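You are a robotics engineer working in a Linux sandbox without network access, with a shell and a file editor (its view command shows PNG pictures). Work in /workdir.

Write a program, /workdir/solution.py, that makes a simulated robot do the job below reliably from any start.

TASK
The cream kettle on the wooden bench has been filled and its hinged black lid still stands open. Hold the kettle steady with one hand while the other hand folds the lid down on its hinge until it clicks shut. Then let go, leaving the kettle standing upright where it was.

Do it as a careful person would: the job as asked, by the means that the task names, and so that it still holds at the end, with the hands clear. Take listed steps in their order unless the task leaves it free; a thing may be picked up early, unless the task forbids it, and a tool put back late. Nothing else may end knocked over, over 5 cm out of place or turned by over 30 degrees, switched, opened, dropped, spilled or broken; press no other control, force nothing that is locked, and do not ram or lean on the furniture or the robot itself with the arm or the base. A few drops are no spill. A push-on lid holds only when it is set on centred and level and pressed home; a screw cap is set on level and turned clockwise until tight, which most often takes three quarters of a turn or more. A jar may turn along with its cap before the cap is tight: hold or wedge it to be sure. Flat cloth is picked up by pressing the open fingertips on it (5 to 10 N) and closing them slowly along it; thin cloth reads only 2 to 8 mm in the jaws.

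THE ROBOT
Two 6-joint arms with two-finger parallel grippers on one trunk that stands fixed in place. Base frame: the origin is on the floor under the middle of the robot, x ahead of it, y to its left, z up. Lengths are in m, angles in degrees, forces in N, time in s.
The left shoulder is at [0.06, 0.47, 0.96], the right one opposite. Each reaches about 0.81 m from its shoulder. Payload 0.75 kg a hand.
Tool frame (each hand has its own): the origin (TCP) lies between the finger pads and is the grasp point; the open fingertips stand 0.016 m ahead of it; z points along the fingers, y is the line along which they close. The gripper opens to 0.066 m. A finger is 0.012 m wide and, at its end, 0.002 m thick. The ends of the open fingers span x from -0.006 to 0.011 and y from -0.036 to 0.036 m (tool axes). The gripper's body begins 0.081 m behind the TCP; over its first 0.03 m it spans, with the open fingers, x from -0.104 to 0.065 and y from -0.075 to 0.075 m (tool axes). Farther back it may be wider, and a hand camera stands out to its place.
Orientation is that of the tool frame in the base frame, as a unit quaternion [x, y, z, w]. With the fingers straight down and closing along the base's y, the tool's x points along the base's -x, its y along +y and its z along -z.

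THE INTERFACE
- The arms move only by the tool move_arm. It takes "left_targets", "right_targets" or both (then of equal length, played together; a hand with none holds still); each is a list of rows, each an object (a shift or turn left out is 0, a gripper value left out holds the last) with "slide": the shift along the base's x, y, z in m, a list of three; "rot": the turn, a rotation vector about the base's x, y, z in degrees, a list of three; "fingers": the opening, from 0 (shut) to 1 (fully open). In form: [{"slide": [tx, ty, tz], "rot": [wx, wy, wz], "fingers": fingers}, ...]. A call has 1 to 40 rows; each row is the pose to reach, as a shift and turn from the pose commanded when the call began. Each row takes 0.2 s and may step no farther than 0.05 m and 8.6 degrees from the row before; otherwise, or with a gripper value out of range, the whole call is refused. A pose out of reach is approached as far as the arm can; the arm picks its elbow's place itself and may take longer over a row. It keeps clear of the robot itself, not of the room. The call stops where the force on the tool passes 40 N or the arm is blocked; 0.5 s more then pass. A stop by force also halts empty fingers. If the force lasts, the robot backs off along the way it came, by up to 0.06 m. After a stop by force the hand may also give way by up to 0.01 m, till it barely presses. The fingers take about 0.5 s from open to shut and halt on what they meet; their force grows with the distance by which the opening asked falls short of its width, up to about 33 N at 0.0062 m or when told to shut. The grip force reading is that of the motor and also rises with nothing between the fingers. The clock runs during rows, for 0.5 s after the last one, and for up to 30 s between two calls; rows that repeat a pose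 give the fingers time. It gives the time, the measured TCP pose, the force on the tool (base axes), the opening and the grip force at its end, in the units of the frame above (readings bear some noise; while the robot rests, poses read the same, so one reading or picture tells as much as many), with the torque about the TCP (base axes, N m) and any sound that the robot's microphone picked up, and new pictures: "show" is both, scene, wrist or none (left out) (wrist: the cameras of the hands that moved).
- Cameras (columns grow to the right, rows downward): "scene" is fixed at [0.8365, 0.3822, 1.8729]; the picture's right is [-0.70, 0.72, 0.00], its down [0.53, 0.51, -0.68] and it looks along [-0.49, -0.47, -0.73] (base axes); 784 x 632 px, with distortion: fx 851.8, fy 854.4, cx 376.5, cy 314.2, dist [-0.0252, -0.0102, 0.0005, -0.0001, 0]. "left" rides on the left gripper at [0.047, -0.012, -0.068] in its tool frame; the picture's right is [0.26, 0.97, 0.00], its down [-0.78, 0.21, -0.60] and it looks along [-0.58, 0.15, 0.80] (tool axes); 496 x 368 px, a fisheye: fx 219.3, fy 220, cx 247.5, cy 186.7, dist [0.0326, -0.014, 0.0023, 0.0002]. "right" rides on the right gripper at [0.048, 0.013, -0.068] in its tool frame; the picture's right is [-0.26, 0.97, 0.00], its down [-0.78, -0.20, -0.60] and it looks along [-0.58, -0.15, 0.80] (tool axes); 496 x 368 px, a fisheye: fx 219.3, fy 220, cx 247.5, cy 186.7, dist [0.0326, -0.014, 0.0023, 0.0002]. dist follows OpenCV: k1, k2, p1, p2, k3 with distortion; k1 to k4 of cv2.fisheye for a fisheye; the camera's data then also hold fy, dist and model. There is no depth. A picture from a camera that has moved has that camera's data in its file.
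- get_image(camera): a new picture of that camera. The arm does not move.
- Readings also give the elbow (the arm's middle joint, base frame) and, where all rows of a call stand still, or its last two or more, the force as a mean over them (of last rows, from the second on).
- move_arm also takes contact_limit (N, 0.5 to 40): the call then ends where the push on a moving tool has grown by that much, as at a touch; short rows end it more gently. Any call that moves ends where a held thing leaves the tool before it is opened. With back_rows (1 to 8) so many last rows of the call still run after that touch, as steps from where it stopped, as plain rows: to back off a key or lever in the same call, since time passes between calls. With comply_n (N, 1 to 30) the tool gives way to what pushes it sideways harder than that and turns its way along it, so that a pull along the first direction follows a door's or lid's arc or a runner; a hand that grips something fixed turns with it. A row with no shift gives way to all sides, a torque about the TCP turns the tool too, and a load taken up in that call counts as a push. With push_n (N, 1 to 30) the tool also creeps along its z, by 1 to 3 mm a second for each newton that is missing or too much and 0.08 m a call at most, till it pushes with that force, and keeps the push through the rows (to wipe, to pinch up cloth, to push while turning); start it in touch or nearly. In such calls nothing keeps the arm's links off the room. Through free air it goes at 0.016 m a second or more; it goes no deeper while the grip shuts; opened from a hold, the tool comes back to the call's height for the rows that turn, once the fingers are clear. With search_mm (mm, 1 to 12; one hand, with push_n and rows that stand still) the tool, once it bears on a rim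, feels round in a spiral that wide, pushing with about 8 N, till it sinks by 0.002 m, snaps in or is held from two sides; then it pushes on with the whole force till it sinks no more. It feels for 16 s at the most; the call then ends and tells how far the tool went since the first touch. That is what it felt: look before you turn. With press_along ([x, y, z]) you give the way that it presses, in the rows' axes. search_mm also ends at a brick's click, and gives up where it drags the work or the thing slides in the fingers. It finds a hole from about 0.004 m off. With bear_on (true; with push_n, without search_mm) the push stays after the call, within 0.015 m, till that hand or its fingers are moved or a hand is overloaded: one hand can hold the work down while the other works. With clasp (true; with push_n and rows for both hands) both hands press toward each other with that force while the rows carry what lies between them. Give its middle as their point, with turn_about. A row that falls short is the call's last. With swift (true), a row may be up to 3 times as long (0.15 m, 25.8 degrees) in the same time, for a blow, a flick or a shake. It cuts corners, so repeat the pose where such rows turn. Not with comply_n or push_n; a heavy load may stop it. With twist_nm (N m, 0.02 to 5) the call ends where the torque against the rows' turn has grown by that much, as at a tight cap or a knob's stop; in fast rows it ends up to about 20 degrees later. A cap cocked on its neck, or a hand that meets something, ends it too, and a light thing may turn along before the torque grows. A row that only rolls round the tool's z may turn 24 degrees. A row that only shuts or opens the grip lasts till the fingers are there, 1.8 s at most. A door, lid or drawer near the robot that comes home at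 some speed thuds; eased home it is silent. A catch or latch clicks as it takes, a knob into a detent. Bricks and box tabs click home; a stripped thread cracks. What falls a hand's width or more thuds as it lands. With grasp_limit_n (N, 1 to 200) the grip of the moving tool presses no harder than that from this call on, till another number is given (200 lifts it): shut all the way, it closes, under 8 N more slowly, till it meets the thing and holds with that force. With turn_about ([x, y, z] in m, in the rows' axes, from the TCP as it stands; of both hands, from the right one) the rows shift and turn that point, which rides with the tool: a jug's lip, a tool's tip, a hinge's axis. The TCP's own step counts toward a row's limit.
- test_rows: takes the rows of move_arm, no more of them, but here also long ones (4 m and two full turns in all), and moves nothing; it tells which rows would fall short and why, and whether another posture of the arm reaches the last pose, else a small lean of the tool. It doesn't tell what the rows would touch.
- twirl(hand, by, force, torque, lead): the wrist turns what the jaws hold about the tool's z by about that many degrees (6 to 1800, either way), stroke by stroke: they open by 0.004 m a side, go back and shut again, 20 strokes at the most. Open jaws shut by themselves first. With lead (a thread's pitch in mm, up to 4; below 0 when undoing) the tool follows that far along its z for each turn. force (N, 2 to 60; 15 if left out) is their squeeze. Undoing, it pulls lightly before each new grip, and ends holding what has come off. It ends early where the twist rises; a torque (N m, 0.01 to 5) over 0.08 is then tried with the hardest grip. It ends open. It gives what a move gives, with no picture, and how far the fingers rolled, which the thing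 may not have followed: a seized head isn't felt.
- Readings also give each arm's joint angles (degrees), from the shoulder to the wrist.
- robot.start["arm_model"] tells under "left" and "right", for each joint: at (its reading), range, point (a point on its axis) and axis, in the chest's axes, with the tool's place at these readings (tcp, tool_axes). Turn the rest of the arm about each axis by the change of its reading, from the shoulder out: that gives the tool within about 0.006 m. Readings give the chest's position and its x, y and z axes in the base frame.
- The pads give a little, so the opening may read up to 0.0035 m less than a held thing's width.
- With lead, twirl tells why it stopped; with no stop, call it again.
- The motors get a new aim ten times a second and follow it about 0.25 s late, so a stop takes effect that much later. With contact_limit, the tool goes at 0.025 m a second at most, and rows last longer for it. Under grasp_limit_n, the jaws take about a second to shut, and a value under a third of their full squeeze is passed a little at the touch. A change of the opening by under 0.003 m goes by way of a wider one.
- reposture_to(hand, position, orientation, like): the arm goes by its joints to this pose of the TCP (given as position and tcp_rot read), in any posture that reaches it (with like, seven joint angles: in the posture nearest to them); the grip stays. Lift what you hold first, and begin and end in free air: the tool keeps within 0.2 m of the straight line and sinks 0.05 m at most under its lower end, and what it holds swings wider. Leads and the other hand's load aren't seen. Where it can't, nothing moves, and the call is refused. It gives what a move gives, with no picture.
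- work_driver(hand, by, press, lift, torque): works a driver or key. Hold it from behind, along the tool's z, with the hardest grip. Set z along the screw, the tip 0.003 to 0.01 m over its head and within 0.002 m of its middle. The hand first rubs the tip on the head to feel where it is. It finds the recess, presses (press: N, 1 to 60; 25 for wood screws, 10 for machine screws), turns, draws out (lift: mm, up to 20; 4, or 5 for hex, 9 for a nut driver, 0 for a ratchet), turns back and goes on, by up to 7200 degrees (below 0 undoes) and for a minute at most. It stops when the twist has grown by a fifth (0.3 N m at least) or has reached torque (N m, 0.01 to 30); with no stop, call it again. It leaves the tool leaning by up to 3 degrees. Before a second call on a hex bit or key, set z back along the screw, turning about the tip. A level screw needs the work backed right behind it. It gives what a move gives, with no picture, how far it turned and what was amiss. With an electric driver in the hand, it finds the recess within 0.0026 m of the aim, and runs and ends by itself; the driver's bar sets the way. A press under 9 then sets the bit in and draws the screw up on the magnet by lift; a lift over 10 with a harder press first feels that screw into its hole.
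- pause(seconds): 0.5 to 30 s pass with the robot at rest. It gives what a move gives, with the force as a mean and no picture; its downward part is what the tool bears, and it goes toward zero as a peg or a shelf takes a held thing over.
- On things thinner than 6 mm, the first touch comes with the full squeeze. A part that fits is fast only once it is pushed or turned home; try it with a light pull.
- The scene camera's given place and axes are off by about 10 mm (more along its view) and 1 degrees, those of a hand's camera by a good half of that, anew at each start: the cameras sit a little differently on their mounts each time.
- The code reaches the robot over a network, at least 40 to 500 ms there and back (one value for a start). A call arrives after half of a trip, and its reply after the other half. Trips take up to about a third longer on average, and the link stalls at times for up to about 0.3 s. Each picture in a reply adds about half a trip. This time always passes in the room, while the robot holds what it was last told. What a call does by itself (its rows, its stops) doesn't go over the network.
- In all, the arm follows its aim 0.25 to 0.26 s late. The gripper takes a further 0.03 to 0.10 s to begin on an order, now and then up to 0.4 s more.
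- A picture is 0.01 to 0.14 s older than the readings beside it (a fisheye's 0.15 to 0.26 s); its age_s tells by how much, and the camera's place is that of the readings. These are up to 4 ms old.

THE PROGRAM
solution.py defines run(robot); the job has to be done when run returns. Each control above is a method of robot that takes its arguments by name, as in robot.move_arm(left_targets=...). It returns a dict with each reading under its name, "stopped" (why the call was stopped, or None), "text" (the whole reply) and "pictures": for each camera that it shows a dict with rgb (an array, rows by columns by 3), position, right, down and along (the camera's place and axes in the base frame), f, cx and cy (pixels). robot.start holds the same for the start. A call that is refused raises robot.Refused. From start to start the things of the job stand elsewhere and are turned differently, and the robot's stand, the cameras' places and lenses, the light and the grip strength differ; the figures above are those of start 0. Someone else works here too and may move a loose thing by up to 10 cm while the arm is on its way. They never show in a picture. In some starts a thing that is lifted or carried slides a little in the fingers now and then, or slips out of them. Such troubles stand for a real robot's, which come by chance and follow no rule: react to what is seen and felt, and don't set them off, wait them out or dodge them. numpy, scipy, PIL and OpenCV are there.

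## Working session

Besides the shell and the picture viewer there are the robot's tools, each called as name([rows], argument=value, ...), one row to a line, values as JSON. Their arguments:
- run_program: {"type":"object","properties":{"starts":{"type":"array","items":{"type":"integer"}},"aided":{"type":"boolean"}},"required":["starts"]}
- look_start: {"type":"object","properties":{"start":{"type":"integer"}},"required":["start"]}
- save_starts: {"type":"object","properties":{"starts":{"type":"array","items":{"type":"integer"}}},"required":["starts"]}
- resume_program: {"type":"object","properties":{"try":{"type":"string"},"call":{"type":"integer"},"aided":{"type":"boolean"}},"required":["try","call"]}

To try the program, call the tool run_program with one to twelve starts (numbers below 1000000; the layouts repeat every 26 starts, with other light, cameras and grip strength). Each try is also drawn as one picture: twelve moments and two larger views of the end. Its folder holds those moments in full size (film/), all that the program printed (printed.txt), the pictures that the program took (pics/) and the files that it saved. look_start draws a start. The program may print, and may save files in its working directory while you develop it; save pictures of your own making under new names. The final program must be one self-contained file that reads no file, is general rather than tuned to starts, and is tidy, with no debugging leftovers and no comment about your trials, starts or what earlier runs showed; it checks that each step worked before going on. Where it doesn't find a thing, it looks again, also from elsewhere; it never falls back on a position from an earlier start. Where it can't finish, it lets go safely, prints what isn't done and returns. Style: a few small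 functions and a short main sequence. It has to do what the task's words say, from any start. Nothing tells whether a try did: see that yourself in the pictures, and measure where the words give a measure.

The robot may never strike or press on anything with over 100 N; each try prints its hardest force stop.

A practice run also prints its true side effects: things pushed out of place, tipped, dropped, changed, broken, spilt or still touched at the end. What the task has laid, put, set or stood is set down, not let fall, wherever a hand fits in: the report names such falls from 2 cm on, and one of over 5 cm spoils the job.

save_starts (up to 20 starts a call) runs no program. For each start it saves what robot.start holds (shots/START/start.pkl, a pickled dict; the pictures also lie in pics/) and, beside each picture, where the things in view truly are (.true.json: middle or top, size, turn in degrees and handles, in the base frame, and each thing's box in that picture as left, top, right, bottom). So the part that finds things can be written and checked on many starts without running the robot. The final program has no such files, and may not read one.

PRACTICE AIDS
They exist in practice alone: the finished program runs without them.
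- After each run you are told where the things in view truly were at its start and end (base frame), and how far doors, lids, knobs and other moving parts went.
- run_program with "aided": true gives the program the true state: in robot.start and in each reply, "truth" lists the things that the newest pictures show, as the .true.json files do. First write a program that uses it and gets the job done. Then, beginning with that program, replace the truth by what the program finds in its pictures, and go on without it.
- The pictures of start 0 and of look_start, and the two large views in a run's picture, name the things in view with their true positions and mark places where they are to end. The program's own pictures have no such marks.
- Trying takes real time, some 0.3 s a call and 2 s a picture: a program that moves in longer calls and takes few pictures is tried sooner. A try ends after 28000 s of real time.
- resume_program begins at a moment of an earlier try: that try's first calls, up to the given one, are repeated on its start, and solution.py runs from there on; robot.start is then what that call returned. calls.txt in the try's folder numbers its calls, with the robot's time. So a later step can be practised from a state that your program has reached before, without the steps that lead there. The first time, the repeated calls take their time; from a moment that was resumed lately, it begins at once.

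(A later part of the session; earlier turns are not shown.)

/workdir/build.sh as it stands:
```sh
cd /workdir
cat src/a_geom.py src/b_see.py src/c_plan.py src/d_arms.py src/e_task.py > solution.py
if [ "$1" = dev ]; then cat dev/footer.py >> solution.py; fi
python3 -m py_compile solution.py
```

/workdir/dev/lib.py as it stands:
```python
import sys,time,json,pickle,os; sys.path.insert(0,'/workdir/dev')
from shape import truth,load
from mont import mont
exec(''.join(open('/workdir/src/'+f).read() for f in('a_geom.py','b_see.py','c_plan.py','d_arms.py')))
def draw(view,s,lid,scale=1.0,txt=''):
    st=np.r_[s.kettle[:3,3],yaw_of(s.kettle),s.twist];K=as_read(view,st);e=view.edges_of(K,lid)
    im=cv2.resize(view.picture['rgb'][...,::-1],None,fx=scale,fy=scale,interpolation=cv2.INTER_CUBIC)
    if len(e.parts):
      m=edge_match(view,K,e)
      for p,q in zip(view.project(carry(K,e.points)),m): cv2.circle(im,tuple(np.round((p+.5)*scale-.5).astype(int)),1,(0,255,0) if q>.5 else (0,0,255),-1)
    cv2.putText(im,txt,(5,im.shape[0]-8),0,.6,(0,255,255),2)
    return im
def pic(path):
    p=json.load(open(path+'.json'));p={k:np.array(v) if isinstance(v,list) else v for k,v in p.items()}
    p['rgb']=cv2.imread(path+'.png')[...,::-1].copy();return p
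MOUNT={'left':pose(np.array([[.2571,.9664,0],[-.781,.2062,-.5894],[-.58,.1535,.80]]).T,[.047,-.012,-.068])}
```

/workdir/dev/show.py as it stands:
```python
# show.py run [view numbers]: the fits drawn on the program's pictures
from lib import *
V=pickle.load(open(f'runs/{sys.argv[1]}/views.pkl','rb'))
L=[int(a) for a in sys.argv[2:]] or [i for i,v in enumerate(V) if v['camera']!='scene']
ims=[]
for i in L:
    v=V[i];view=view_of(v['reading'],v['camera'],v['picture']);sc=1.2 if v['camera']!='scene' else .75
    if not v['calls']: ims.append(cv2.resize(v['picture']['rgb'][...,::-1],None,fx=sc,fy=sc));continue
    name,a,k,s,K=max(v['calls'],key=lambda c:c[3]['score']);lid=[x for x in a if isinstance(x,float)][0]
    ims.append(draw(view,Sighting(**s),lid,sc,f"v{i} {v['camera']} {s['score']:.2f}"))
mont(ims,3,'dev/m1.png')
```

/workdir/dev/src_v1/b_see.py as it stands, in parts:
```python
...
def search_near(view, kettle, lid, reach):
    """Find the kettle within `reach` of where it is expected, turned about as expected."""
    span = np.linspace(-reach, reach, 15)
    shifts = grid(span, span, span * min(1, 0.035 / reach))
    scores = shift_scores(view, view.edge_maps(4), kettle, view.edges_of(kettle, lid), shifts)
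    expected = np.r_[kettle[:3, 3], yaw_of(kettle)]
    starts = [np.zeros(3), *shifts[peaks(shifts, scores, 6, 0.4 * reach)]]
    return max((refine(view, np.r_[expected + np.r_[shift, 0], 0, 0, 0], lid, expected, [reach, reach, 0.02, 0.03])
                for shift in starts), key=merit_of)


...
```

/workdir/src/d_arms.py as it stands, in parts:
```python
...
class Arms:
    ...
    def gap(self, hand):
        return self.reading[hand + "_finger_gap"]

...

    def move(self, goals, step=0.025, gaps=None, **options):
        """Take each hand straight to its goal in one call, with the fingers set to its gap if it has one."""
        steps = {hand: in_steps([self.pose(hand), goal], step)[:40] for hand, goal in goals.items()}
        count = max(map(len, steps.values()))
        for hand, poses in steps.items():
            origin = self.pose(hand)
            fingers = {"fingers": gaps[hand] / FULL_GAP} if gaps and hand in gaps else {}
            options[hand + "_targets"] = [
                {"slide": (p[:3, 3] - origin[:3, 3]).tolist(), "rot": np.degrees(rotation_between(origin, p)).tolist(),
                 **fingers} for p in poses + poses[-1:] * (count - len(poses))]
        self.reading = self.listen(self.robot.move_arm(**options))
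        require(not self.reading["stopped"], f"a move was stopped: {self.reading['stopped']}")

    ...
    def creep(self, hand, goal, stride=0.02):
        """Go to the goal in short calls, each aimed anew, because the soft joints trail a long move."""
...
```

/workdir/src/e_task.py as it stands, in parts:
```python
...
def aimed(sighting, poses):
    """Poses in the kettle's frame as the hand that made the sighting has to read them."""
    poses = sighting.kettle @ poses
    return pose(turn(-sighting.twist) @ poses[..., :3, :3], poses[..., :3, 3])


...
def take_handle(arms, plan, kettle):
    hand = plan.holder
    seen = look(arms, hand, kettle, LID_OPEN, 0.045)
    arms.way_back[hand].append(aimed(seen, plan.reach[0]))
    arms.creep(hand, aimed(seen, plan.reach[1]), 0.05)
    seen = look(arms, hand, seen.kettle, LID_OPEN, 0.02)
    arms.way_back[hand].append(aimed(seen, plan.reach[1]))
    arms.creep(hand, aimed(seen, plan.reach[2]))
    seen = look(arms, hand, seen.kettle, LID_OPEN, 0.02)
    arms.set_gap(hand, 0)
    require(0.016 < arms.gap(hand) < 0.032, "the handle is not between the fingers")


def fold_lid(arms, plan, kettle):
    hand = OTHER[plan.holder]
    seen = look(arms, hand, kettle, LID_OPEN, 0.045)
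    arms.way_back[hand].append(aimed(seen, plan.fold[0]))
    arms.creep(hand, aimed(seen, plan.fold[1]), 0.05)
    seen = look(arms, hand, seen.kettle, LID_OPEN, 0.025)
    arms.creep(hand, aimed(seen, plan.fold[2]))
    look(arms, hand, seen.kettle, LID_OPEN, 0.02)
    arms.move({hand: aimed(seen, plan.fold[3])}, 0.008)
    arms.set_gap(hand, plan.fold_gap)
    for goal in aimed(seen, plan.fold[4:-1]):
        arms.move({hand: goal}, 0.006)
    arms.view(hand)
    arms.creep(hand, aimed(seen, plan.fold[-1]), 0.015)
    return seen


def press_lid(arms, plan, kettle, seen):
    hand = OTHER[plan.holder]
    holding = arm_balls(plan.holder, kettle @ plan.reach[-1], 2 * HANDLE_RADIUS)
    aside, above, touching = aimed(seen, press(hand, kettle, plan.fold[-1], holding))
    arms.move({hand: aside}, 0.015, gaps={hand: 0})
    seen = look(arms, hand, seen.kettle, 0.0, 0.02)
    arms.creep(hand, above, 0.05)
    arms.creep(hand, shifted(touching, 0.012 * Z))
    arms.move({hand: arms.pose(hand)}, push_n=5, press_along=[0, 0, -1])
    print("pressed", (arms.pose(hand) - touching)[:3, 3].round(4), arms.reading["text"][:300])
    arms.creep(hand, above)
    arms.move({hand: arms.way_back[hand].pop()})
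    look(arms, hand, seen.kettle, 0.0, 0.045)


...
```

```bash
cd /workdir && head -48 runs/008_start1/printed.txt; head -48 runs/008_start10/printed.txt; OMP_NUM_THREADS=1 python3 dev/show.py 008_start10
```

```text
start  K[0.536, -0.003] -89.0 tilt0 lid 81.8
      v0 scene search_bench err=[ 5 -8 -2] dyaw=-0.8 tw=[-0.6 -1.1 -0.1] sc=0.88 n=180
t= 11.1 L713:run r e=[-3 -2 -6] r=1.0 F=[-19  -2  -2] g=0.066 l e=[ 0  2 -7] r=0.8 F=[-7 14 -7] g=0.066
      v1 scene search_bench err=[ 6 -8 -2] dyaw=-0.7 tw=[-0.6 -1.1 -0. ] sc=0.88 n=180
      v2 right search_near err=[-3  1 -8] dyaw=-0.5 tw=[ 0.8 -2.1 -1.1] sc=0.71 n=199
t= 20.6 L667:take_handle.c r e=[-1 -1  1] r=0.5 F=[-18  -4  -2] g=0.066
t= 23.0 L667:take_handle.c r e=[ 0  1 -2] r=0.4 F=[-18  -6   0] g=0.066
      v3 right search_near err=[-6  2 -2] dyaw=-0.3 tw=[ 1.7 -1.9 -0.9] sc=0.75 n=169
t= 26.9 L670:take_handle.c r e=[1 0 1] r=0.3 F=[-19  -8  -1] g=0.066
t= 28.7 L670:take_handle.c r e=[ 0 -1  2] r=0.7 F=[-8 -4  3] g=0.066
t= 30.3 L670:take_handle.c r e=[-2  0 -3] r=0.2 F=[-18  -8   0] g=0.066
t= 31.5 L670:take_handle.c r e=[1 2 0] r=0.3 F=[-20  -7  -1] g=0.066
      v4 right search_near err=[-7  2  1] dyaw=-0.2 tw=[ 2.1 -1.7 -0.8] sc=0.70 n=123
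t= 34.8 L672:take_handle.s r e=[0 0 0] r=0.6 F=[-9 -5  2] g=0.0208 K[0.536, -0.004] -88.0 tilt0 lid 81.8
      v5 left search_near err=[-10  -7   3] dyaw=-1.5 tw=[-0.5  2.9 -0.9] sc=0.79 n=166
t= 38.5 L680:fold_lid.c l e=[-2  2 -3] r=0.5 F=[-7 13 -6] g=0.066 K[0.537, -0.004] -88.0 tilt0 lid 81.8
t= 40.4 L680:fold_lid.c l e=[-1 -1 -1] r=0.5 F=[-9 15 -8] g=0.066
t= 42.1 L680:fold_lid.c l e=[0 0 0] r=0.4 F=[-8 16 -7] g=0.066
t= 44.0 L680:fold_lid.c l e=[ 0 -1  1] r=0.1 F=[-10  18  -8] g=0.066
      v6 left search_near err=[-13  -7   5] dyaw=-1.3 tw=[-0.8  2.5 -0.8] sc=0.76 n=134
t= 47.8 L682:fold_lid.c l e=[0 1 0] r=0.2 F=[-12  19  -8] g=0.066 K[0.537, -0.003] -88.0 tilt0 lid 81.8
t= 49.5 L682:fold_lid.c l e=[ 0 -1 -1] r=0.2 F=[-11  20  -9] g=0.066
t= 51.0 L682:fold_lid.c l e=[-1 -1  0] r=0.4 F=[-13  20  -9] g=0.066
t= 52.6 L682:fold_lid.c l e=[ 1 -1 -1] r=0.2 F=[-14  23 -11] g=0.066
      v7 left search_near err=[-13  -7   6] dyaw=-1.0 tw=[-0.8  2.6 -1.1] sc=0.67 n=108
t= 55.4 L684:fold_lid l e=[  5  -8 -23] r=2.3 F=[ 15 -27   7] g=0.066
t= 56.8 L685:fold_lid.s l e=[0 1 0] r=0.3 F=[ 15 -26   7] g=0.037
t= 58.8 L687:fold_lid l e=[0 0 4] r=0.6 F=[ 14 -24   7] g=0.037 K[0.537, -0.003] -88.0 tilt0 lid 76.6
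t= 60.4 L687:fold_lid l e=[0 0 0] r=0.9 F=[ 14 -22   6] g=0.037 K[0.537, -0.003] -88.0 tilt0 lid 48.4
t= 61.8 L687:fold_lid l e=[0 1 1] r=0.3 F=[ 14 -22   5] g=0.037 K[0.537, -0.003] -88.0 tilt0 lid 39.2
t= 63.5 L687:fold_lid l e=[ 0  1 -1] r=0.5 F=[ 12 -22   4] g=0.037 K[0.537, -0.003] -88.0 tilt0 lid 28.7
t= 64.9 L687:fold_lid l e=[0 0 0] r=0.6 F=[ 13 -19   4] g=0.037 K[0.537, -0.003] -88.0 tilt0 lid 20.5
t= 66.5 L687:fold_lid l e=[-1  1  0] r=0.2 F=[  9 -13  -2] g=0.037 K[0.537, -0.003] -88.0 tilt0 lid 10.9
      truth  K[0.537, -0.003] -88.0 tilt0 lid 10.8
t= 68.6 L689:fold_lid.c l e=[3 0 2] r=0.3 F=[ 14 -17   1] g=0.0371 K[0.537, -0.003] -88.0 tilt0 lid 12.2
t= 70.0 L689:fold_lid.c l e=[1 1 3] r=0.5 F=[ 13 -17   3] g=0.037 HEARD click K[0.537, -0.003] -88.0 tilt0 lid -0.0
t= 71.5 L689:fold_lid.c l e=[1 1 1] r=0.2 F=[ 13 -17   2] g=0.037
t= 72.9 L689:fold_lid.c l e=[-2 -1  2] r=0.2 F=[ 12 -16   3] g=0.037
t= 75.1 L697:press_lid l e=[-6  5 14] r=1.5 F=[-10  15 -11] g=0.0
      v9 left search_near err=[-10  -9   6] dyaw=-1.1 tw=[-1.3  2.3 -1. ] sc=0.68 n=155
t= 78.9 L699:press_lid.c l e=[-1  1 -2] r=0.6 F=[-13  16  -9] g=0.0
t= 80.9 L699:press_lid.c l e=[ 1  0 -1] r=0.2 F=[-15  17  -8] g=0.0
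t= 82.5 L700:press_lid.c l e=[ 3 -2  4] r=0.9 F=[ 3 -5  8] g=0.0
t= 83.7 L700:press_lid.c l e=[ 1 -1 -5] r=0.5 F=[ 6 -9  7] g=0.0
t= 84.9 L700:press_lid.c l e=[ 0 -1 -6] r=0.7 F=[ 5 -6  2] g=0.0
t= 86.1 L701:press_lid l e=[0 0 0] r=0.2 F=[  9 -11   6] g=0.0
pressed [ 0.0002 -0.0009  0.0058] clock: 86.1
left_position: [0.4891, 0.0327, 1.1093]
start  K[0.389, -0.152] -168.0 tilt0 lid 81.8
      v0 scene search_bench err=[-6 -5  2] dyaw=-2.3 tw=[0.6 0.8 0. ] sc=0.72 n=187
t= 10.5 L713:run r e=[ 0 -1 -2] r=0.8 F=[  4 -10  -3] g=0.0659 l e=[ 2  3 -8] r=1.3 F=[-12  11  -8] g=0.0659
      v1 scene search_bench err=[ 0 -7  2] dyaw=-2.8 tw=[0.5 0.6 0. ] sc=0.70 n=188
      v2 right search_near err=[ 25 -28  -2] dyaw=-2.4 tw=[2.5 0.6 1.2] sc=0.72 n=202
t= 18.1 L667:take_handle.c r e=[-2  3 -1] r=0.4 F=[-4 12  2] g=0.0659
t= 19.9 L667:take_handle.c r e=[-1 -1  1] r=0.4 F=[-3 12  1] g=0.0659
t= 21.6 L667:take_handle.c r e=[ 1 -1  6] r=1.0 F=[-2  2  6] g=0.0659
t= 22.5 L667:take_handle.c r e=[ 1  0 -1] r=0.3 F=[ 2 -3  3] g=0.0659
      v3 right search_near err=[ 29 -28  -2] dyaw=-2.6 tw=[ 2.  -0.4  0.9] sc=0.71 n=169
t= 25.1 L670:take_handle.c r e=[-1 -1 -2] r=0.8 F=[-3 -6  1] g=0.0659
t= 26.1 L670:take_handle.c r e=[ 0 -1 -2] r=0.3 F=[ -4 -11  -1] g=0.0659
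t= 27.0 L670:take_handle.c r e=[-2 -2 -2] r=0.2 F=[ -6 -11  -1] g=0.0659
t= 28.2 L670:take_handle.c r e=[1 1 0] r=0.3 F=[ -6 -10   0] g=0.0659
      v4 right search_near err=[ 29 -26   1] dyaw=-2.8 tw=[1.3 0.1 0.6] sc=0.64 n=132
t= 30.8 L672:take_handle.s r e=[0 3 1] r=0.8 F=[-4 -4  1] g=0.0172 K[0.389, -0.156] -166.0 tilt0 lid 81.8
      v5 left search_near err=[-22  -8   2] dyaw=-4.0 tw=[-3.8  4.3 -0.9] sc=0.71 n=172
t= 33.5 L680:fold_lid.c l e=[ 1 -1 -1] r=0.2 F=[ 9 -6  8] g=0.0659
t= 34.7 L680:fold_lid.c l e=[ 2  1 -1] r=0.2 F=[ 7 -6  6] g=0.0659
t= 35.9 L680:fold_lid.c l e=[-2  0  6] r=0.7 F=[ 4 -4  6] g=0.0659
t= 37.0 L680:fold_lid.c l e=[-2  1  3] r=0.6 F=[ 2 -1  6] g=0.0659
t= 38.3 L680:fold_lid.c l e=[ 0 -1 -1] r=0.4 F=[3 0 6] g=0.0659
      v6 left search_near err=[-16 -15  -9] dyaw=-4.4 tw=[-1.3  6.6  1.7] sc=0.64 n=123
t= 40.8 L682:fold_lid.c l e=[-1  2 -7] r=1.0 F=[-9 13 -2] g=0.0659 K[0.39, -0.156] -166.0 tilt0 lid 81.8
t= 42.0 L682:fold_lid.c l e=[-1  0 -2] r=0.1 F=[-9 14 -2] g=0.0659
t= 43.1 L682:fold_lid.c l e=[0 0 1] r=0.1 F=[-11  15  -4] g=0.0659
t= 44.3 L682:fold_lid.c l e=[ 2 -1 -2] r=0.2 F=[-9 17 -3] g=0.0659
      v7 left search_near err=[-13 -24  -9] dyaw=-4.7 tw=[-1.8  6.4  1.2] sc=0.63 n=107
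t= 46.4 L684:fold_lid l e=[-2 -1  2] r=0.4 F=[-12  16  -4] g=0.0659
t= 47.9 L685:fold_lid.s l e=[0 0 0] r=0.2 F=[-3  5  1] g=0.0245
t= 49.0 L687:fold_lid l e=[-2  0  2] r=0.5 F=[-9  9  0] g=0.0246 K[0.39, -0.156] -166.0 tilt0 lid 78.5
t= 50.2 L687:fold_lid l e=[ 2  0 -3] r=0.5 F=[-13  15  -2] g=0.0246 K[0.39, -0.156] -166.0 tilt0 lid 54.4
t= 51.1 L687:fold_lid l e=[-1  0 -1] r=0.1 F=[-13  15  -2] g=0.0246 K[0.39, -0.156] -166.0 tilt0 lid 46.5
t= 52.1 L687:fold_lid l e=[ 0 -1  2] r=0.3 F=[-11  12  -1] g=0.0246 K[0.39, -0.156] -166.0 tilt0 lid 37.0
t= 53.3 L687:fold_lid l e=[ 1 -1  6] r=1.2 F=[ 0 -2  4] g=0.0246 K[0.39, -0.156] -166.0 tilt0 lid 29.8
t= 54.4 L687:fold_lid l e=[0 1 6] r=0.6 F=[ 3 -4  6] g=0.0244 K[0.39, -0.156] -166.0 tilt0 lid 20.0
      truth  K[0.39, -0.156] -166.0 tilt0 lid 19.9
t= 55.5 L689:fold_lid.c l e=[ 0 -3 -5] r=1.3 F=[ 11 -16   8] g=0.0234 K[0.39, -0.156] -166.0 tilt0 lid 15.6
t= 56.6 L689:fold_lid.c l e=[ -1  -2 -11] r=1.3 F=[ 12 -17   4] g=0.0238 K[0.39, -0.156] -166.0 tilt0 lid 9.8
t= 57.8 L689:fold_lid.c l e=[  3   0 -14] r=1.5 F=[ 13 -16  -1] g=0.0245 HEARD click K[0.39, -0.155] -166.0 tilt0 lid -0.0
t= 58.9 L689:fold_lid.c l e=[2 0 0] r=0.3 F=[ 14 -16   0] g=0.0245
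t= 61.1 L697:press_lid l e=[ 1  0 -5] r=2.1 F=[ 0  2 -9] g=0.0
      v9 left search_near err=[-14  -2   2] dyaw=-3.9 tw=[ 1.7  2.7 -2.2] sc=0.46 n=89
t= 63.2 L699:press_lid.c l e=[-4  8 23] r=1.5 F=[-9 18 -8] g=0.0
t= 65.1 L699:press_lid.c l e=[ 1 -2 -2] r=0.4 F=[-9 22 -7] g=0.0
t= 66.3 L700:press_lid.c l e=[ 0 -1  1] r=0.3 F=[ 6 -9  8] g=0.0
t= 67.0 L701:press_lid l e=[ 0  0 -3] r=0.1 F=[ 5 -9  6] g=0.0
pressed [ 0.0006 -0.001   0.0105] clock: 67.0
```

View /workdir/dev/m1.png

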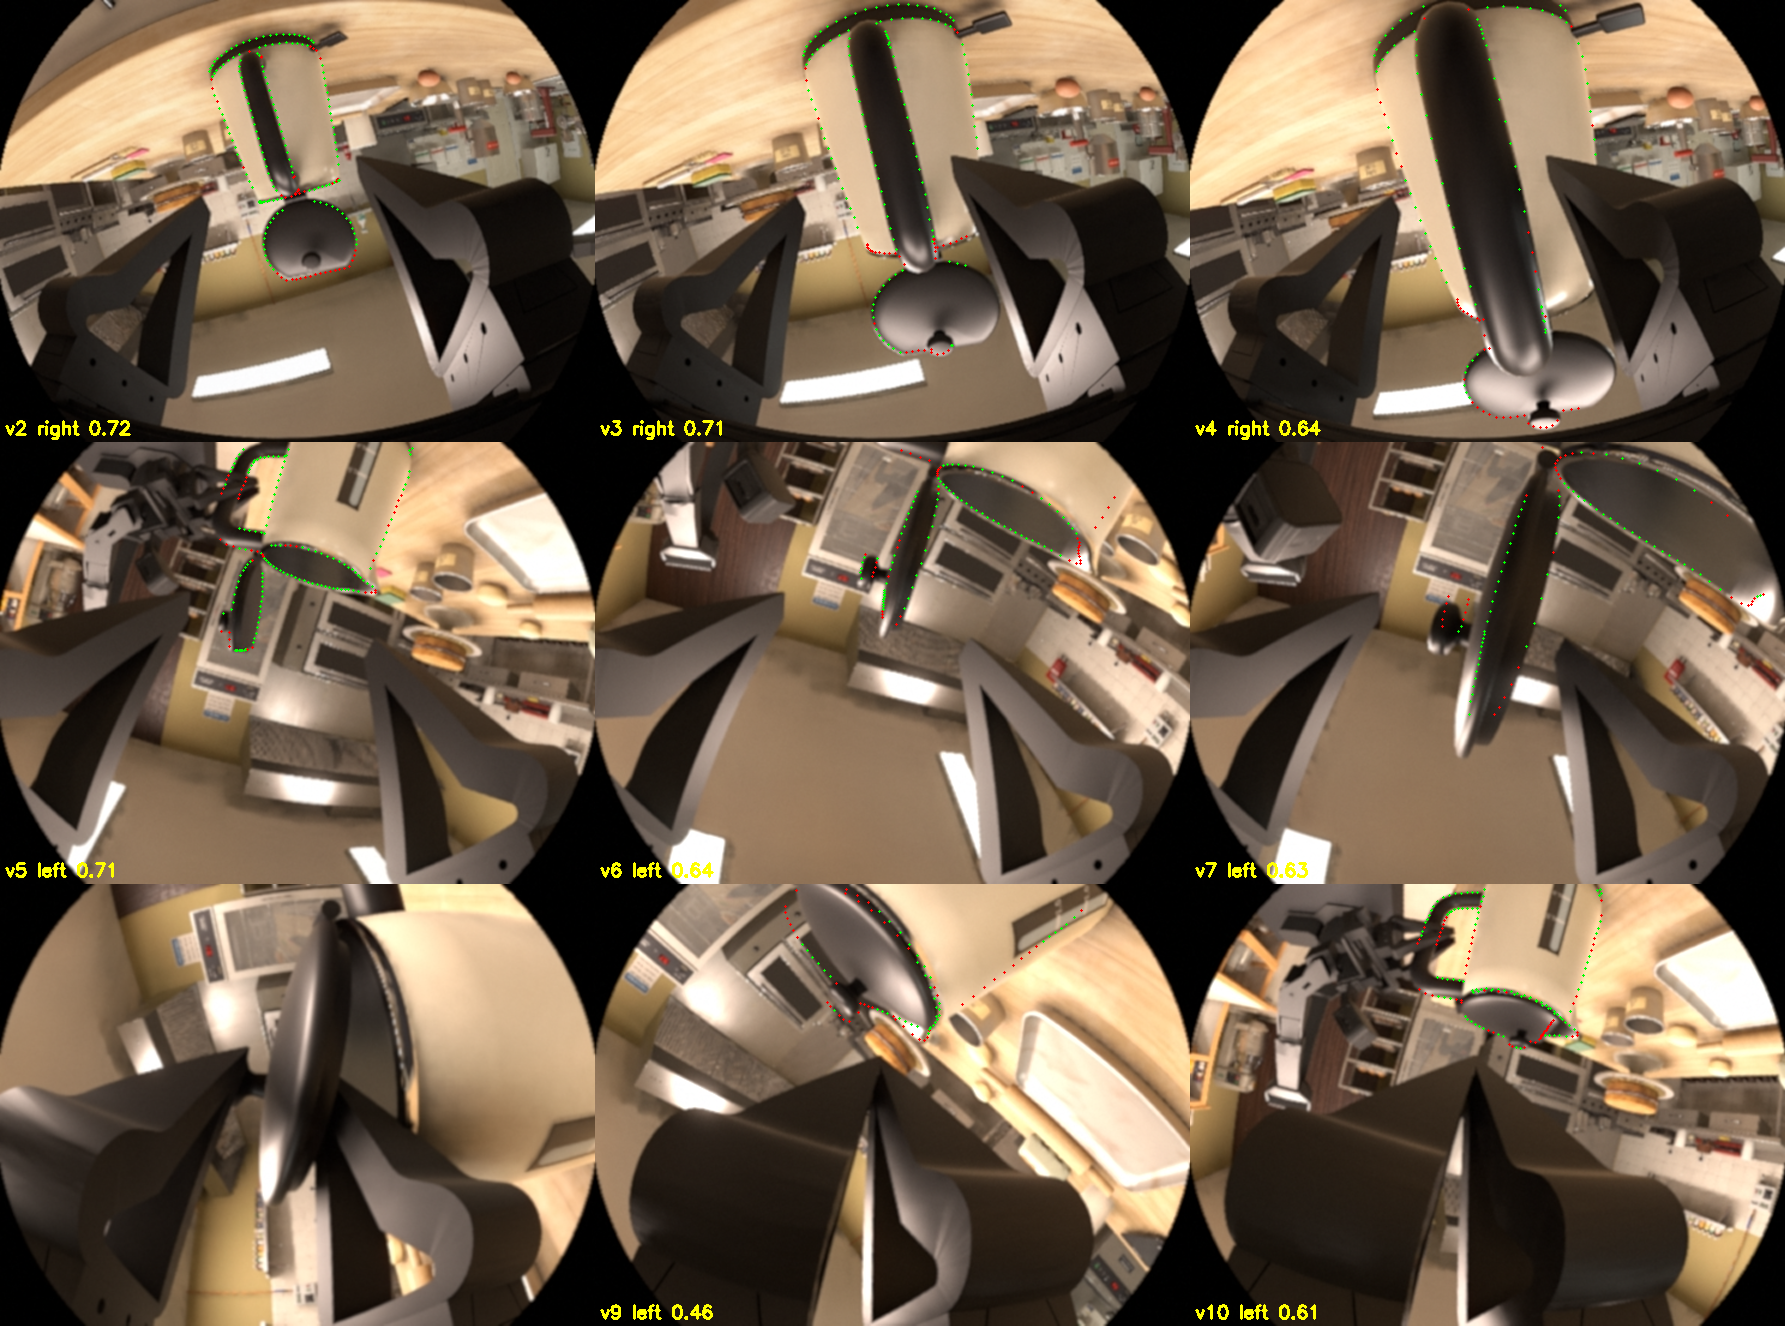

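```bash
cd /workdir && python3 - <<'E'
p='src/d_arms.py';s=open(p).read()
s=s.replace("def move(self, goals, step=0.025, gaps=None, **options):","def move(self, goals, step=0.025, gaps=None, rows=1, **options):")
s=s.replace("count = max(map(len, steps.values()))","count = max(rows, *map(len, steps.values()))")
open(p,'w').write(s)
p='src/e_task.py';s=open(p).read()
s=s.replace("0.045)","0.07)")
s=s.replace("0.016 < arms.gap(hand) < 0.032","0.010 < arms.gap(hand) < 0.034")
s=s.replace("arms.move({hand: aimed(seen, plan.fold[3])}, 0.008)","arms.creep(hand, aimed(seen, plan.fold[3]), 0.006)")
s=s.replace("push_n=5,","rows=15, push_n=5,")
s=s.replace(''', arms.reading["text"][:300])''',''', [l for l in arms.reading["text"].splitlines() if not l.startswith(("left_", "right_", "chest", "clock"))])''')
open(p,'w').write(s)
p='src/b_see.py';s=open(p).read()
s=s.replace("span = np.linspace(-reach, reach, 15)","span = np.linspace(-reach, reach, 19)")
s=s.replace("span * min(1, 0.035 / reach)","span * min(1, 0.045 / reach)")
open(p,'w').write(s)
E
sh build.sh dev
cat > dev/brief.sh <<'E'
# brief.sh RUNPREFIX: the sightings and notable lines
for d in $(ls -d /workdir/runs/$1* | sort -V); do echo "== $(basename $d)"; grep -E "search_|STOP|HEARD|pressed|rror|Trouble|one|\.s " $d/printed.txt | sed 's/search_near //; s/search_bench /B /; s/^ *//' | cut -c1-170; done
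E
```

```text
(no output)
```

run_program(starts=[2,3,4,24], aided=true)

```text
start 2: the program ran to its end; ended at 112 s after 62 calls; force stops 0; side effects: none; picture: runs/009_start2/film.png
truly, at the start (base frame, m): kettle middle [0.388, 0.018, 0.978], turned 78.0 degrees; kettle lid middle [0.392, 0.039, 1.136], turned to 81.8 degrees (shut 0.0, open 82.0); egg middle [0.595, 0.35, 0.901], turned 110.0 degrees; pastry brush middle [0.62, -0.465, 0.885], turned 90.0 degrees
truly, at the end (base frame, m): kettle middle [0.389, 0.017, 0.978], turned 78.0 degrees; kettle lid middle [0.382, -0.01, 1.079], turned to -0.0 degrees (shut 0.0, open 82.0); egg middle [0.595, 0.35, 0.901], turned 110.0 degrees; pastry brush middle [0.62, -0.465, 0.885], turned 90.0 degrees
truly, parts that move: kettle lid turns from 0 (shut) to 82 (open) degrees: 81.8 at the start, -0 to 81.8 on the way, -0 at the end; kettle switch turns from 0 (shut) to 14 (open) degrees: 0 at the start, 0 to 0 on the way, 0 at the end; bakers bench drawer slides from 0 (shut) to 352 (open) mm: 0 at the start, 0 to 0 on the way, 0 at the end
K[0.389, 0.018] 78.0 tilt0 lid 75.5
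t= 62.9 L687:fold_lid r e=[0 0 1] r=0.6 F=[ 6 19  4] g=0.0411 K[0.389, 0.018] 78.0 tilt0 lid 48.9
t= 64.2 L687:fold_lid r e=[ 0 -1  1] r=0.2 F=[ 6 18  3] g=0.0411 K[0.389, 0.018] 78.0 tilt0 lid 38.6
t= 65.4 L687:fold_lid r e=[ 0 -2  1] r=0.6 F=[ 6 18  3] g=0.041 K[0.389, 0.018] 78.0 tilt0 lid 28.6
t= 66.7 L687:fold_lid r e=[0 0 1] r=0.1 F=[ 5 17  3] g=0.0411 K[0.389, 0.018] 78.0 tilt0 lid 21.1
t= 68.4 L687:fold_lid r e=[0 0 0] r=0.4 F=[ 5 18  1] g=0.0411 K[0.389, 0.018] 78.0 tilt0 lid 11.4
      truth  K[0.389, 0.018] 78.0 tilt0 lid 11.3
t= 70.1 L689:fold_lid.c r e=[0 1 1] r=0.4 F=[ 6 16  0] g=0.0411 K[0.389, 0.018] 78.0 tilt0 lid 13.4
t= 71.5 L689:fold_lid.c r e=[0 0 0] r=0.3 F=[ 3 11 -2] g=0.041 HEARD click K[0.389, 0.018] 78.0 tilt0 lid -0.0
t= 72.8 L689:fold_lid.c r e=[1 1 3] r=0.4 F=[ 4 15  2] g=0.041
t= 74.1 L689:fold_lid.c r e=[-1  0  2] r=0.3 F=[ 4 16  2] g=0.041
t= 76.4 L697:press_lid r e=[-3 -5  8] r=1.3 F=[ -4 -14 -10] g=0.0
      v9 right search_near err=[-1 -5 -1] dyaw=-0.3 tw=[ 0.1 -0.2  0.8] sc=0.77 n=166
t= 80.2 L699:press_lid.c r e=[-2 -2  0] r=0.5 F=[ -6 -15  -8] g=0.0
t= 82.1 L699:press_lid.c r e=[ 1  1 -1] r=0.3 F=[ -9 -15  -7] g=0.0
t= 83.6 L700:press_lid.c r e=[ 2  3 -1] r=0.4 F=[3 8 7] g=0.0
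t= 84.7 L700:press_lid.c r e=[ 2  1 -9] r=0.6 F=[ 6 13  5] g=0.0
t= 86.0 L700:press_lid.c r e=[ 0  0 -9] r=1.1 F=[ 1  2 -8] g=0.0
t= 89.9 L701:press_lid r e=[ 0 -1 -4] r=2.6 F=[ 6 17 12] g=0.0
pressed [ 0.0002 -0.0005 -0.0007] ["right joints allow a turn about the tool's z of: [70.0, -270.0]"]
t= 91.2 L703:press_lid.c r e=[-3 -3 -7] r=0.9 F=[ -4 -12  -9] g=0.0 K[0.389, 0.017] 78.0 tilt0 lid -0.0
t= 92.8 L703:press_lid.c r e=[ 0 -1  4] r=0.6 F=[ -6 -16  -9] g=0.0
t= 93.9 L703:press_lid.c r e=[0 1 3] r=0.3 F=[-5 -6 -1] g=0.0
t= 96.3 L704:press_lid r e=[ 1  7 -8] r=1.1 F=[ 0 15  5] g=0.0
      v10 right search_near err=[-1 -5 -1] dyaw=-0.6 tw=[ 0.  -0.2  1.1] sc=0.65 n=150
t= 99.6 L719:run.s l e=[0 0 0] r=0.3 F=[-8  4  1] g=0.066
t=100.9 L720:run.c l e=[ 1 -4 -8] r=0.7 F=[ 4 -3 -2] g=0.066
t=102.4 L720:run.c l e=[ 2 -2 -5] r=0.7 F=[16 -9 -2] g=0.066
t=103.9 L720:run.c l e=[0 0 1] r=0.5 F=[17 -7 -2] g=0.066
t=105.2 L720:run.c l e=[0 1 0] r=0.2 F=[15 -7 -4] g=0.066
t=106.9 L721:run l e=[ 0  0 -2] r=1.0 F=[ -2  -2 -10] g=0.066
t=111.7 L722:run l e=[-1  0 14] r=3.0 F=[ -7  -2 -12] g=0.066 r e=[ 1 -4 11] r=1.8 F=[ -9   1 -11] g=0.0
      v11 scene search_bench err=[16 -7  8] dyaw=-0.0 tw=[-0.2  0.5 -0. ] sc=0.85 n=181

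start 3: the program ran to its end; ended at 112 s after 60 calls; force stops 0; side effects: none; picture: runs/009_start3/film.png
truly, at the start (base frame, m): kettle middle [0.461, 0.023, 0.978], turned 20.0 degrees; kettle lid middle [0.482, 0.031, 1.136], turned to 81.8 degrees (shut 0.0, open 82.0)
truly, at the end (base frame, m): kettle middle [0.459, 0.023, 0.978], turned 21.0 degrees; kettle lid middle [0.432, 0.014, 1.079], turned to -0.0 degrees (shut 0.0, open 82.0)
truly, parts that move: kettle lid turns from 0 (shut) to 82 (open) degrees: 81.8 at the start, -0 to 82 on the way, -0 at the end; kettle switch turns from 0 (shut) to 14 (open) degrees: 0 at the start, 0 to 0 on the way, 0 at the end; bakers bench drawer slides from 0 (shut) to 352 (open) mm: 0 at the start, 0 to 0 on the way, 0 at the end
lid r e=[-1  0  0] r=0.7 F=[20 12  5] g=0.0409 K[0.459, 0.023] 21.0 tilt0 lid 55.6
t= 60.6 L687:fold_lid r e=[1 0 0] r=0.4 F=[19 13  5] g=0.0409 K[0.459, 0.023] 21.0 tilt0 lid 46.7
t= 62.0 L687:fold_lid r e=[0 0 1] r=0.3 F=[18 12  4] g=0.0409 K[0.459, 0.023] 21.0 tilt0 lid 36.1
t= 63.5 L687:fold_lid r e=[-1  0  1] r=0.3 F=[18 12  2] g=0.0409 K[0.459, 0.023] 21.0 tilt0 lid 27.0
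t= 64.8 L687:fold_lid r e=[-2  0  1] r=0.8 F=[17 14  2] g=0.0409 K[0.459, 0.023] 21.0 tilt0 lid 18.6
t= 66.2 L687:fold_lid r e=[ 1 -1  0] r=0.2 F=[18 12  1] g=0.0409 K[0.459, 0.023] 21.0 tilt0 lid 10.3
t= 68.2 L689:fold_lid.c r e=[-2  3  2] r=0.3 F=[15 13  0] g=0.0409 K[0.459, 0.023] 21.0 tilt0 lid 13.0
t= 69.8 L689:fold_lid.c r e=[-1 -3  1] r=0.3 F=[10  9 -3] g=0.0409 HEARD click K[0.459, 0.023] 21.0 tilt0 lid -0.0
t= 71.1 L689:fold_lid.c r e=[2 0 2] r=0.4 F=[14 12  1] g=0.0409
t= 72.5 L689:fold_lid.c r e=[-1  0  1] r=0.4 F=[14 12  2] g=0.0409
t= 74.6 L697:press_lid r e=[-6 -5 13] r=1.1 F=[-17 -10 -11] g=0.0
      v9 right search_near err=[ 6 -4  7] dyaw=-1.1 tw=[-0.6 -2.1 -0.4] sc=0.69 n=130
t= 78.3 L699:press_lid.c r e=[ 2 -3  0] r=0.4 F=[-15 -12  -9] g=0.0
t= 80.5 L699:press_lid.c r e=[0 0 0] r=0.3 F=[-17 -15 -10] g=0.0
t= 82.0 L700:press_lid.c r e=[ 1  3 -1] r=0.3 F=[7 4 7] g=0.0
t= 83.1 L700:press_lid.c r e=[ 1  2 -7] r=0.8 F=[12  9  8] g=0.0
t= 84.3 L700:press_lid.c r e=[ 1  2 -7] r=0.7 F=[10  7  3] g=0.0
t= 88.4 L701:press_lid r e=[ 1 -1 -4] r=1.8 F=[15 12 10] g=0.0
pressed [0.0012 0.0007 0.0008] ["right joints allow a turn about the tool's z of: [270.0, -70.0]"]
t= 89.8 L703:press_lid.c r e=[-1 -3 -4] r=0.8 F=[-13 -12  -9] g=0.0
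t= 91.5 L703:press_lid.c r e=[-1 -1  3] r=0.4 F=[-18 -15 -11] g=0.0
t= 92.6 L703:press_lid.c r e=[-1  1  2] r=0.4 F=[-12  -8  -4] g=0.0
t= 95.3 L704:press_lid r e=[  5   4 -10] r=1.2 F=[16  6  6] g=0.0
      v10 right search_near err=[12 -1  9] dyaw=-1.0 tw=[ 0.  -3.2 -0.4] sc=0.72 n=117
t= 97.8 L719:run.s l e=[-1  0 -1] r=1.1 F=[ 8 -3  4] g=0.0556
t= 99.3 L720:run.c l e=[  0  -3 -17] r=1.8 F=[ 20 -11  -4] g=0.0556
t=101.0 L720:run.c l e=[ 0  0 -4] r=0.6 F=[ 22 -11  -2] g=0.0556
t=102.7 L720:run.c l e=[ 1 -2  2] r=0.3 F=[ 22 -11  -2] g=0.0556
t=104.2 L720:run.c l e=[0 0 0] r=0.3 F=[ 22 -10  -2] g=0.0556
t=106.0 L721:run l e=[3 0 4] r=0.6 F=[20 -5 -1] g=0.0556
t=110.8 L722:run l e=[-2  1 17] r=2.9 F=[  1  -1 -10] g=0.0556 r e=[-3  0 11] r=1.3 F=[ -2   1 -10] g=0.0
      v11 scene search_bench err=[-8 -6 -5] dyaw=-0.5 tw=[-0.5 -0.5 -0. ] sc=0.79 n=211

start 4: the program ran to its end; ended at 102 s after 59 calls; force stops 0; side effects: none; picture: runs/009_start4/film.png
truly, at the start (base frame, m): kettle middle [0.469, 0.084, 0.978], turned 146.0 degrees; kettle lid middle [0.451, 0.096, 1.136], turned to 81.8 degrees (shut 0.0, open 82.0); kettle switch middle [0.504, 0.177, 0.902], turned to 0.0 degrees (shut 0.0, open 14.0)
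truly, at the end (base frame, m): kettle middle [0.469, 0.08, 0.978], turned 147.0 degrees; kettle lid middle [0.493, 0.065, 1.079], turned to -0.0 degrees (shut 0.0, open 82.0); kettle switch middle [0.502, 0.174, 0.902], turned to 0.0 degrees (shut 0.0, open 14.0)
truly, parts that move: kettle lid turns from 0 (shut) to 82 (open) degrees: 81.8 at the start, -0 to 81.8 on the way, -0 at the end; kettle switch turns from 0 (shut) to 14 (open) degrees: 0 at the start, 0 to 0 on the way, 0 at the end; bakers bench drawer slides from 0 (shut) to 352 (open) mm: 0 at the start, 0 to 0 on the way, 0 at the end
, 0.081] 147.0 tilt0 lid 59.5
t= 55.4 L687:fold_lid r e=[ 1 -1  0] r=0.3 F=[1 2 5] g=0.031 K[0.469, 0.081] 147.0 tilt0 lid 46.8
t= 56.5 L687:fold_lid r e=[-2  0 -1] r=0.2 F=[2 3 5] g=0.031 K[0.469, 0.081] 147.0 tilt0 lid 38.5
t= 57.7 L687:fold_lid r e=[0 1 0] r=0.2 F=[-1  3  4] g=0.031 K[0.469, 0.081] 147.0 tilt0 lid 29.6
t= 58.9 L687:fold_lid r e=[0 1 0] r=0.5 F=[2 3 6] g=0.031 K[0.469, 0.081] 147.0 tilt0 lid 20.7
t= 60.1 L687:fold_lid r e=[0 0 1] r=0.1 F=[2 5 5] g=0.031 K[0.469, 0.081] 147.0 tilt0 lid 12.0
      truth  K[0.469, 0.081] 147.0 tilt0 lid 11.3
t= 61.7 L689:fold_lid.c r e=[ 1  4 -8] r=1.5 F=[16 17  6] g=0.0294 K[0.469, 0.081] 147.0 tilt0 lid 8.2
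t= 63.1 L689:fold_lid.c r e=[  4  -1 -17] r=1.6 F=[16 14 -1] g=0.031 HEARD click K[0.469, 0.081] 147.0 tilt0 lid -0.0
t= 64.5 L689:fold_lid.c r e=[0 0 1] r=0.2 F=[16 14  0] g=0.031
t= 65.6 L689:fold_lid.c r e=[-1  1  1] r=0.1 F=[17 13  2] g=0.031
t= 66.8 L689:fold_lid.c r e=[1 0 1] r=0.4 F=[16 13  1] g=0.031
t= 68.8 L697:press_lid r e=[-1 -5  4] r=1.6 F=[-9 -7 -9] g=0.0
      v9 right search_near err=[-2 -7  2] dyaw=0.2 tw=[ 0.2  1.5 -0.8] sc=0.59 n=109
t= 72.1 L699:press_lid.c r e=[-6 -1  9] r=1.5 F=[-14 -14  -7] g=0.0
t= 74.1 L699:press_lid.c r e=[0 0 0] r=0.3 F=[-17 -15  -6] g=0.0
t= 75.5 L700:press_lid.c r e=[2 2 8] r=1.0 F=[4 2 8] g=0.0
t= 76.6 L700:press_lid.c r e=[ 0  1 -5] r=0.4 F=[5 5 5] g=0.0
t= 77.6 L700:press_lid.c r e=[ 0  0 -7] r=0.7 F=[2 0 1] g=0.0 K[0.469, 0.08] 147.0 tilt0 lid -0.0
t= 81.4 L701:press_lid r e=[ 1  1 -2] r=1.6 F=[15 12 13] g=0.0
pressed [0.0008 0.0008 0.0024] ["right joints allow a turn about the tool's z of: [200.0, -140.0]"]
t= 82.7 L703:press_lid.c r e=[ -1  -1 -14] r=1.1 F=[-12  -9  -6] g=0.0
t= 84.2 L703:press_lid.c r e=[-1  0  1] r=0.6 F=[-17 -13  -9] g=0.0
t= 86.5 L704:press_lid r e=[ 6  5 -3] r=1.1 F=[15 11  6] g=0.0
      v10 right search_near err=[-2  2  5] dyaw=0.4 tw=[ 1.2  2.  -0.5] sc=0.68 n=166
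t= 90.7 L719:run.s l e=[0 0 0] r=0.2 F=[-1  0 -2] g=0.0659
t= 91.9 L720:run.c l e=[ 2 -4 -7] r=0.7 F=[  9 -11  -4] g=0.0659
t= 93.3 L720:run.c l e=[ 0 -1  1] r=0.1 F=[  9 -11  -2] g=0.0659
t= 94.6 L720:run.c l e=[0 1 1] r=0.2 F=[  6 -13  -1] g=0.0659
t= 95.8 L720:run.c l e=[1 0 2] r=0.4 F=[  8 -12  -2] g=0.0659
t= 97.5 L721:run l e=[-1 -1  3] r=0.5 F=[  5 -12   1] g=0.0659
t=101.5 L722:run l e=[-3  2  3] r=0.7 F=[ -8  -2 -12] g=0.0659 r e=[-3 -1 11] r=1.7 F=[ -5   0 -12] g=0.0
      v11 scene search_bench err=[ -1 -15   3] dyaw=0.3 tw=[-0.1 -0.2 -0. ] sc=0.69 n=165

start 24: the program ran to its end; ended at 92 s after 63 calls; force stops 0; side effects: none; picture: runs/009_start24/film.png
truly, at the start (base frame, m): kettle middle [0.439, -0.104, 0.978], turned 6.0 degrees; kettle lid middle [0.461, -0.101, 1.136], turned to 81.8 degrees (shut 0.0, open 82.0); kettle switch middle [0.473, -0.197, 0.902], turned to 0.0 degrees (shut 0.0, open 14.0); pastry brush middle [0.62, -0.565, 0.885], turned 90.0 degrees; egg middle [0.62, 0.64, 0.901], turned 110.0 degrees
truly, at the end (base frame, m): kettle middle [0.441, -0.104, 0.978], turned 7.0 degrees; kettle lid middle [0.413, -0.107, 1.079], turned to -0.0 degrees (shut 0.0, open 82.0); kettle switch middle [0.477, -0.197, 0.902], turned to 0.0 degrees (shut 0.0, open 14.0); pastry brush middle [0.62, -0.565, 0.885], turned 90.0 degrees
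truly, parts that move: kettle lid turns from 0 (shut) to 82 (open) degrees: 81.8 at the start, -0 to 81.9 on the way, -0 at the end; kettle switch turns from 0 (shut) to 14 (open) degrees: 0 at the start, 0 to 0 on the way, 0 at the end; bakers bench drawer slides from 0 (shut) to 352 (open) mm: 0 at the start, 0 to 0 on the way, 0 at the end
-0.104] 8.0 tilt0 lid 36.6
t= 51.5 L687:fold_lid l e=[0 0 1] r=0.6 F=[ 15 -16   4] g=0.0351 K[0.441, -0.104] 8.0 tilt0 lid 28.4
t= 52.7 L687:fold_lid l e=[0 1 1] r=0.4 F=[ 14 -16   4] g=0.0351 K[0.441, -0.104] 8.0 tilt0 lid 19.5
t= 53.7 L687:fold_lid l e=[0 0 1] r=0.5 F=[ 15 -15   1] g=0.0351 K[0.441, -0.104] 8.0 tilt0 lid 10.8
      truth  K[0.441, -0.104] 8.0 tilt0 lid 10.7
t= 54.8 L689:fold_lid.c l e=[-2 -3  3] r=0.6 F=[ 11 -15   1] g=0.0351 HEARD click K[0.441, -0.104] 8.0 tilt0 lid -0.0
t= 56.0 L689:fold_lid.c l e=[-1  0  2] r=0.3 F=[ 11 -15   0] g=0.0351
t= 57.1 L689:fold_lid.c l e=[0 1 1] r=0.1 F=[ 10 -14   1] g=0.0351
t= 58.1 L689:fold_lid.c l e=[1 0 1] r=0.4 F=[ 12 -14   3] g=0.0351
t= 59.9 L697:press_lid l e=[-2  7 11] r=1.7 F=[-11  13 -10] g=0.0 K[0.441, -0.104] 7.0 tilt0 lid -0.0
      v9 left search_near err=[-10   7   4] dyaw=0.1 tw=[-1.1  1.4 -1.3] sc=0.64 n=121
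t= 62.9 L699:press_lid.c l e=[ 0  1 -1] r=0.4 F=[-10  16  -8] g=0.0
t= 64.7 L699:press_lid.c l e=[-1  0 -2] r=0.2 F=[-12  17  -9] g=0.0
t= 65.9 L700:press_lid.c l e=[ 0 -3  8] r=0.7 F=[ 1 -3  7] g=0.0
t= 66.9 L700:press_lid.c l e=[ 1 -2 -3] r=0.1 F=[ 5 -6  6] g=0.0
t= 67.7 L700:press_lid.c l e=[ 0 -1 -5] r=0.3 F=[ 1 -3  1] g=0.0
t= 71.3 L701:press_lid l e=[  0   0 -12] r=0.9 F=[ 6 -9 10] g=0.0
pressed [ 0.0006 -0.001  -0.0043] ["left joints allow a turn about the tool's z of: [100.0, -240.0]"]
t= 72.5 L703:press_lid.c l e=[ -1   2 -12] r=1.2 F=[-10  14  -8] g=0.0
t= 73.9 L703:press_lid.c l e=[2 2 6] r=0.5 F=[-13  17 -10] g=0.0
t= 74.7 L703:press_lid.c l e=[0 0 4] r=0.4 F=[-5  7  0] g=0.0
t= 75.5 L703:press_lid.c l e=[ 1 -1  0] r=0.2 F=[ 5 -6  7] g=0.0
t= 77.5 L704:press_lid l e=[ 3 -6 -8] r=1.2 F=[ 11 -11   7] g=0.0
      v10 left search_near err=[-8 10  9] dyaw=-0.1 tw=[-1.1  1.2  0.5] sc=0.64 n=156
t= 80.0 L719:run.s r e=[1 1 3] r=1.5 F=[-13  -5  -5] g=0.0559
t= 81.0 L720:run.c r e=[ 0  1 -1] r=0.2 F=[-12  -3  -6] g=0.0559
t= 82.2 L720:run.c r e=[1 0 0] r=0.3 F=[-12  -2  -5] g=0.0559
t= 83.2 L720:run.c r e=[ 2  0 -4] r=0.4 F=[30 10 -2] g=0.0559
t= 84.2 L720:run.c r e=[-2  1 -4] r=0.6 F=[ 1  1 -8] g=0.0559
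t= 85.0 L720:run.c r e=[-1 -1  3] r=0.3 F=[19  6 -3] g=0.0559
t= 85.8 L720:run.c r e=[ 0 -1  4] r=0.6 F=[13  4 -3] g=0.0559
t= 87.2 L721:run r e=[ 1  2 17] r=1.8 F=[-18   0  -2] g=0.0559
t= 92.0 L722:run l e=[-5  3 13] r=1.4 F=[ -8  -2 -11] g=0.0 r e=[ 4 -2  0] r=2.0 F=[  0   1 -10] g=0.0559
      v11 scene search_bench err=[ 12   7 -21] dyaw=1.1 tw=[ 0.5 -0.2 -0. ] sc=0.84 n=195
```

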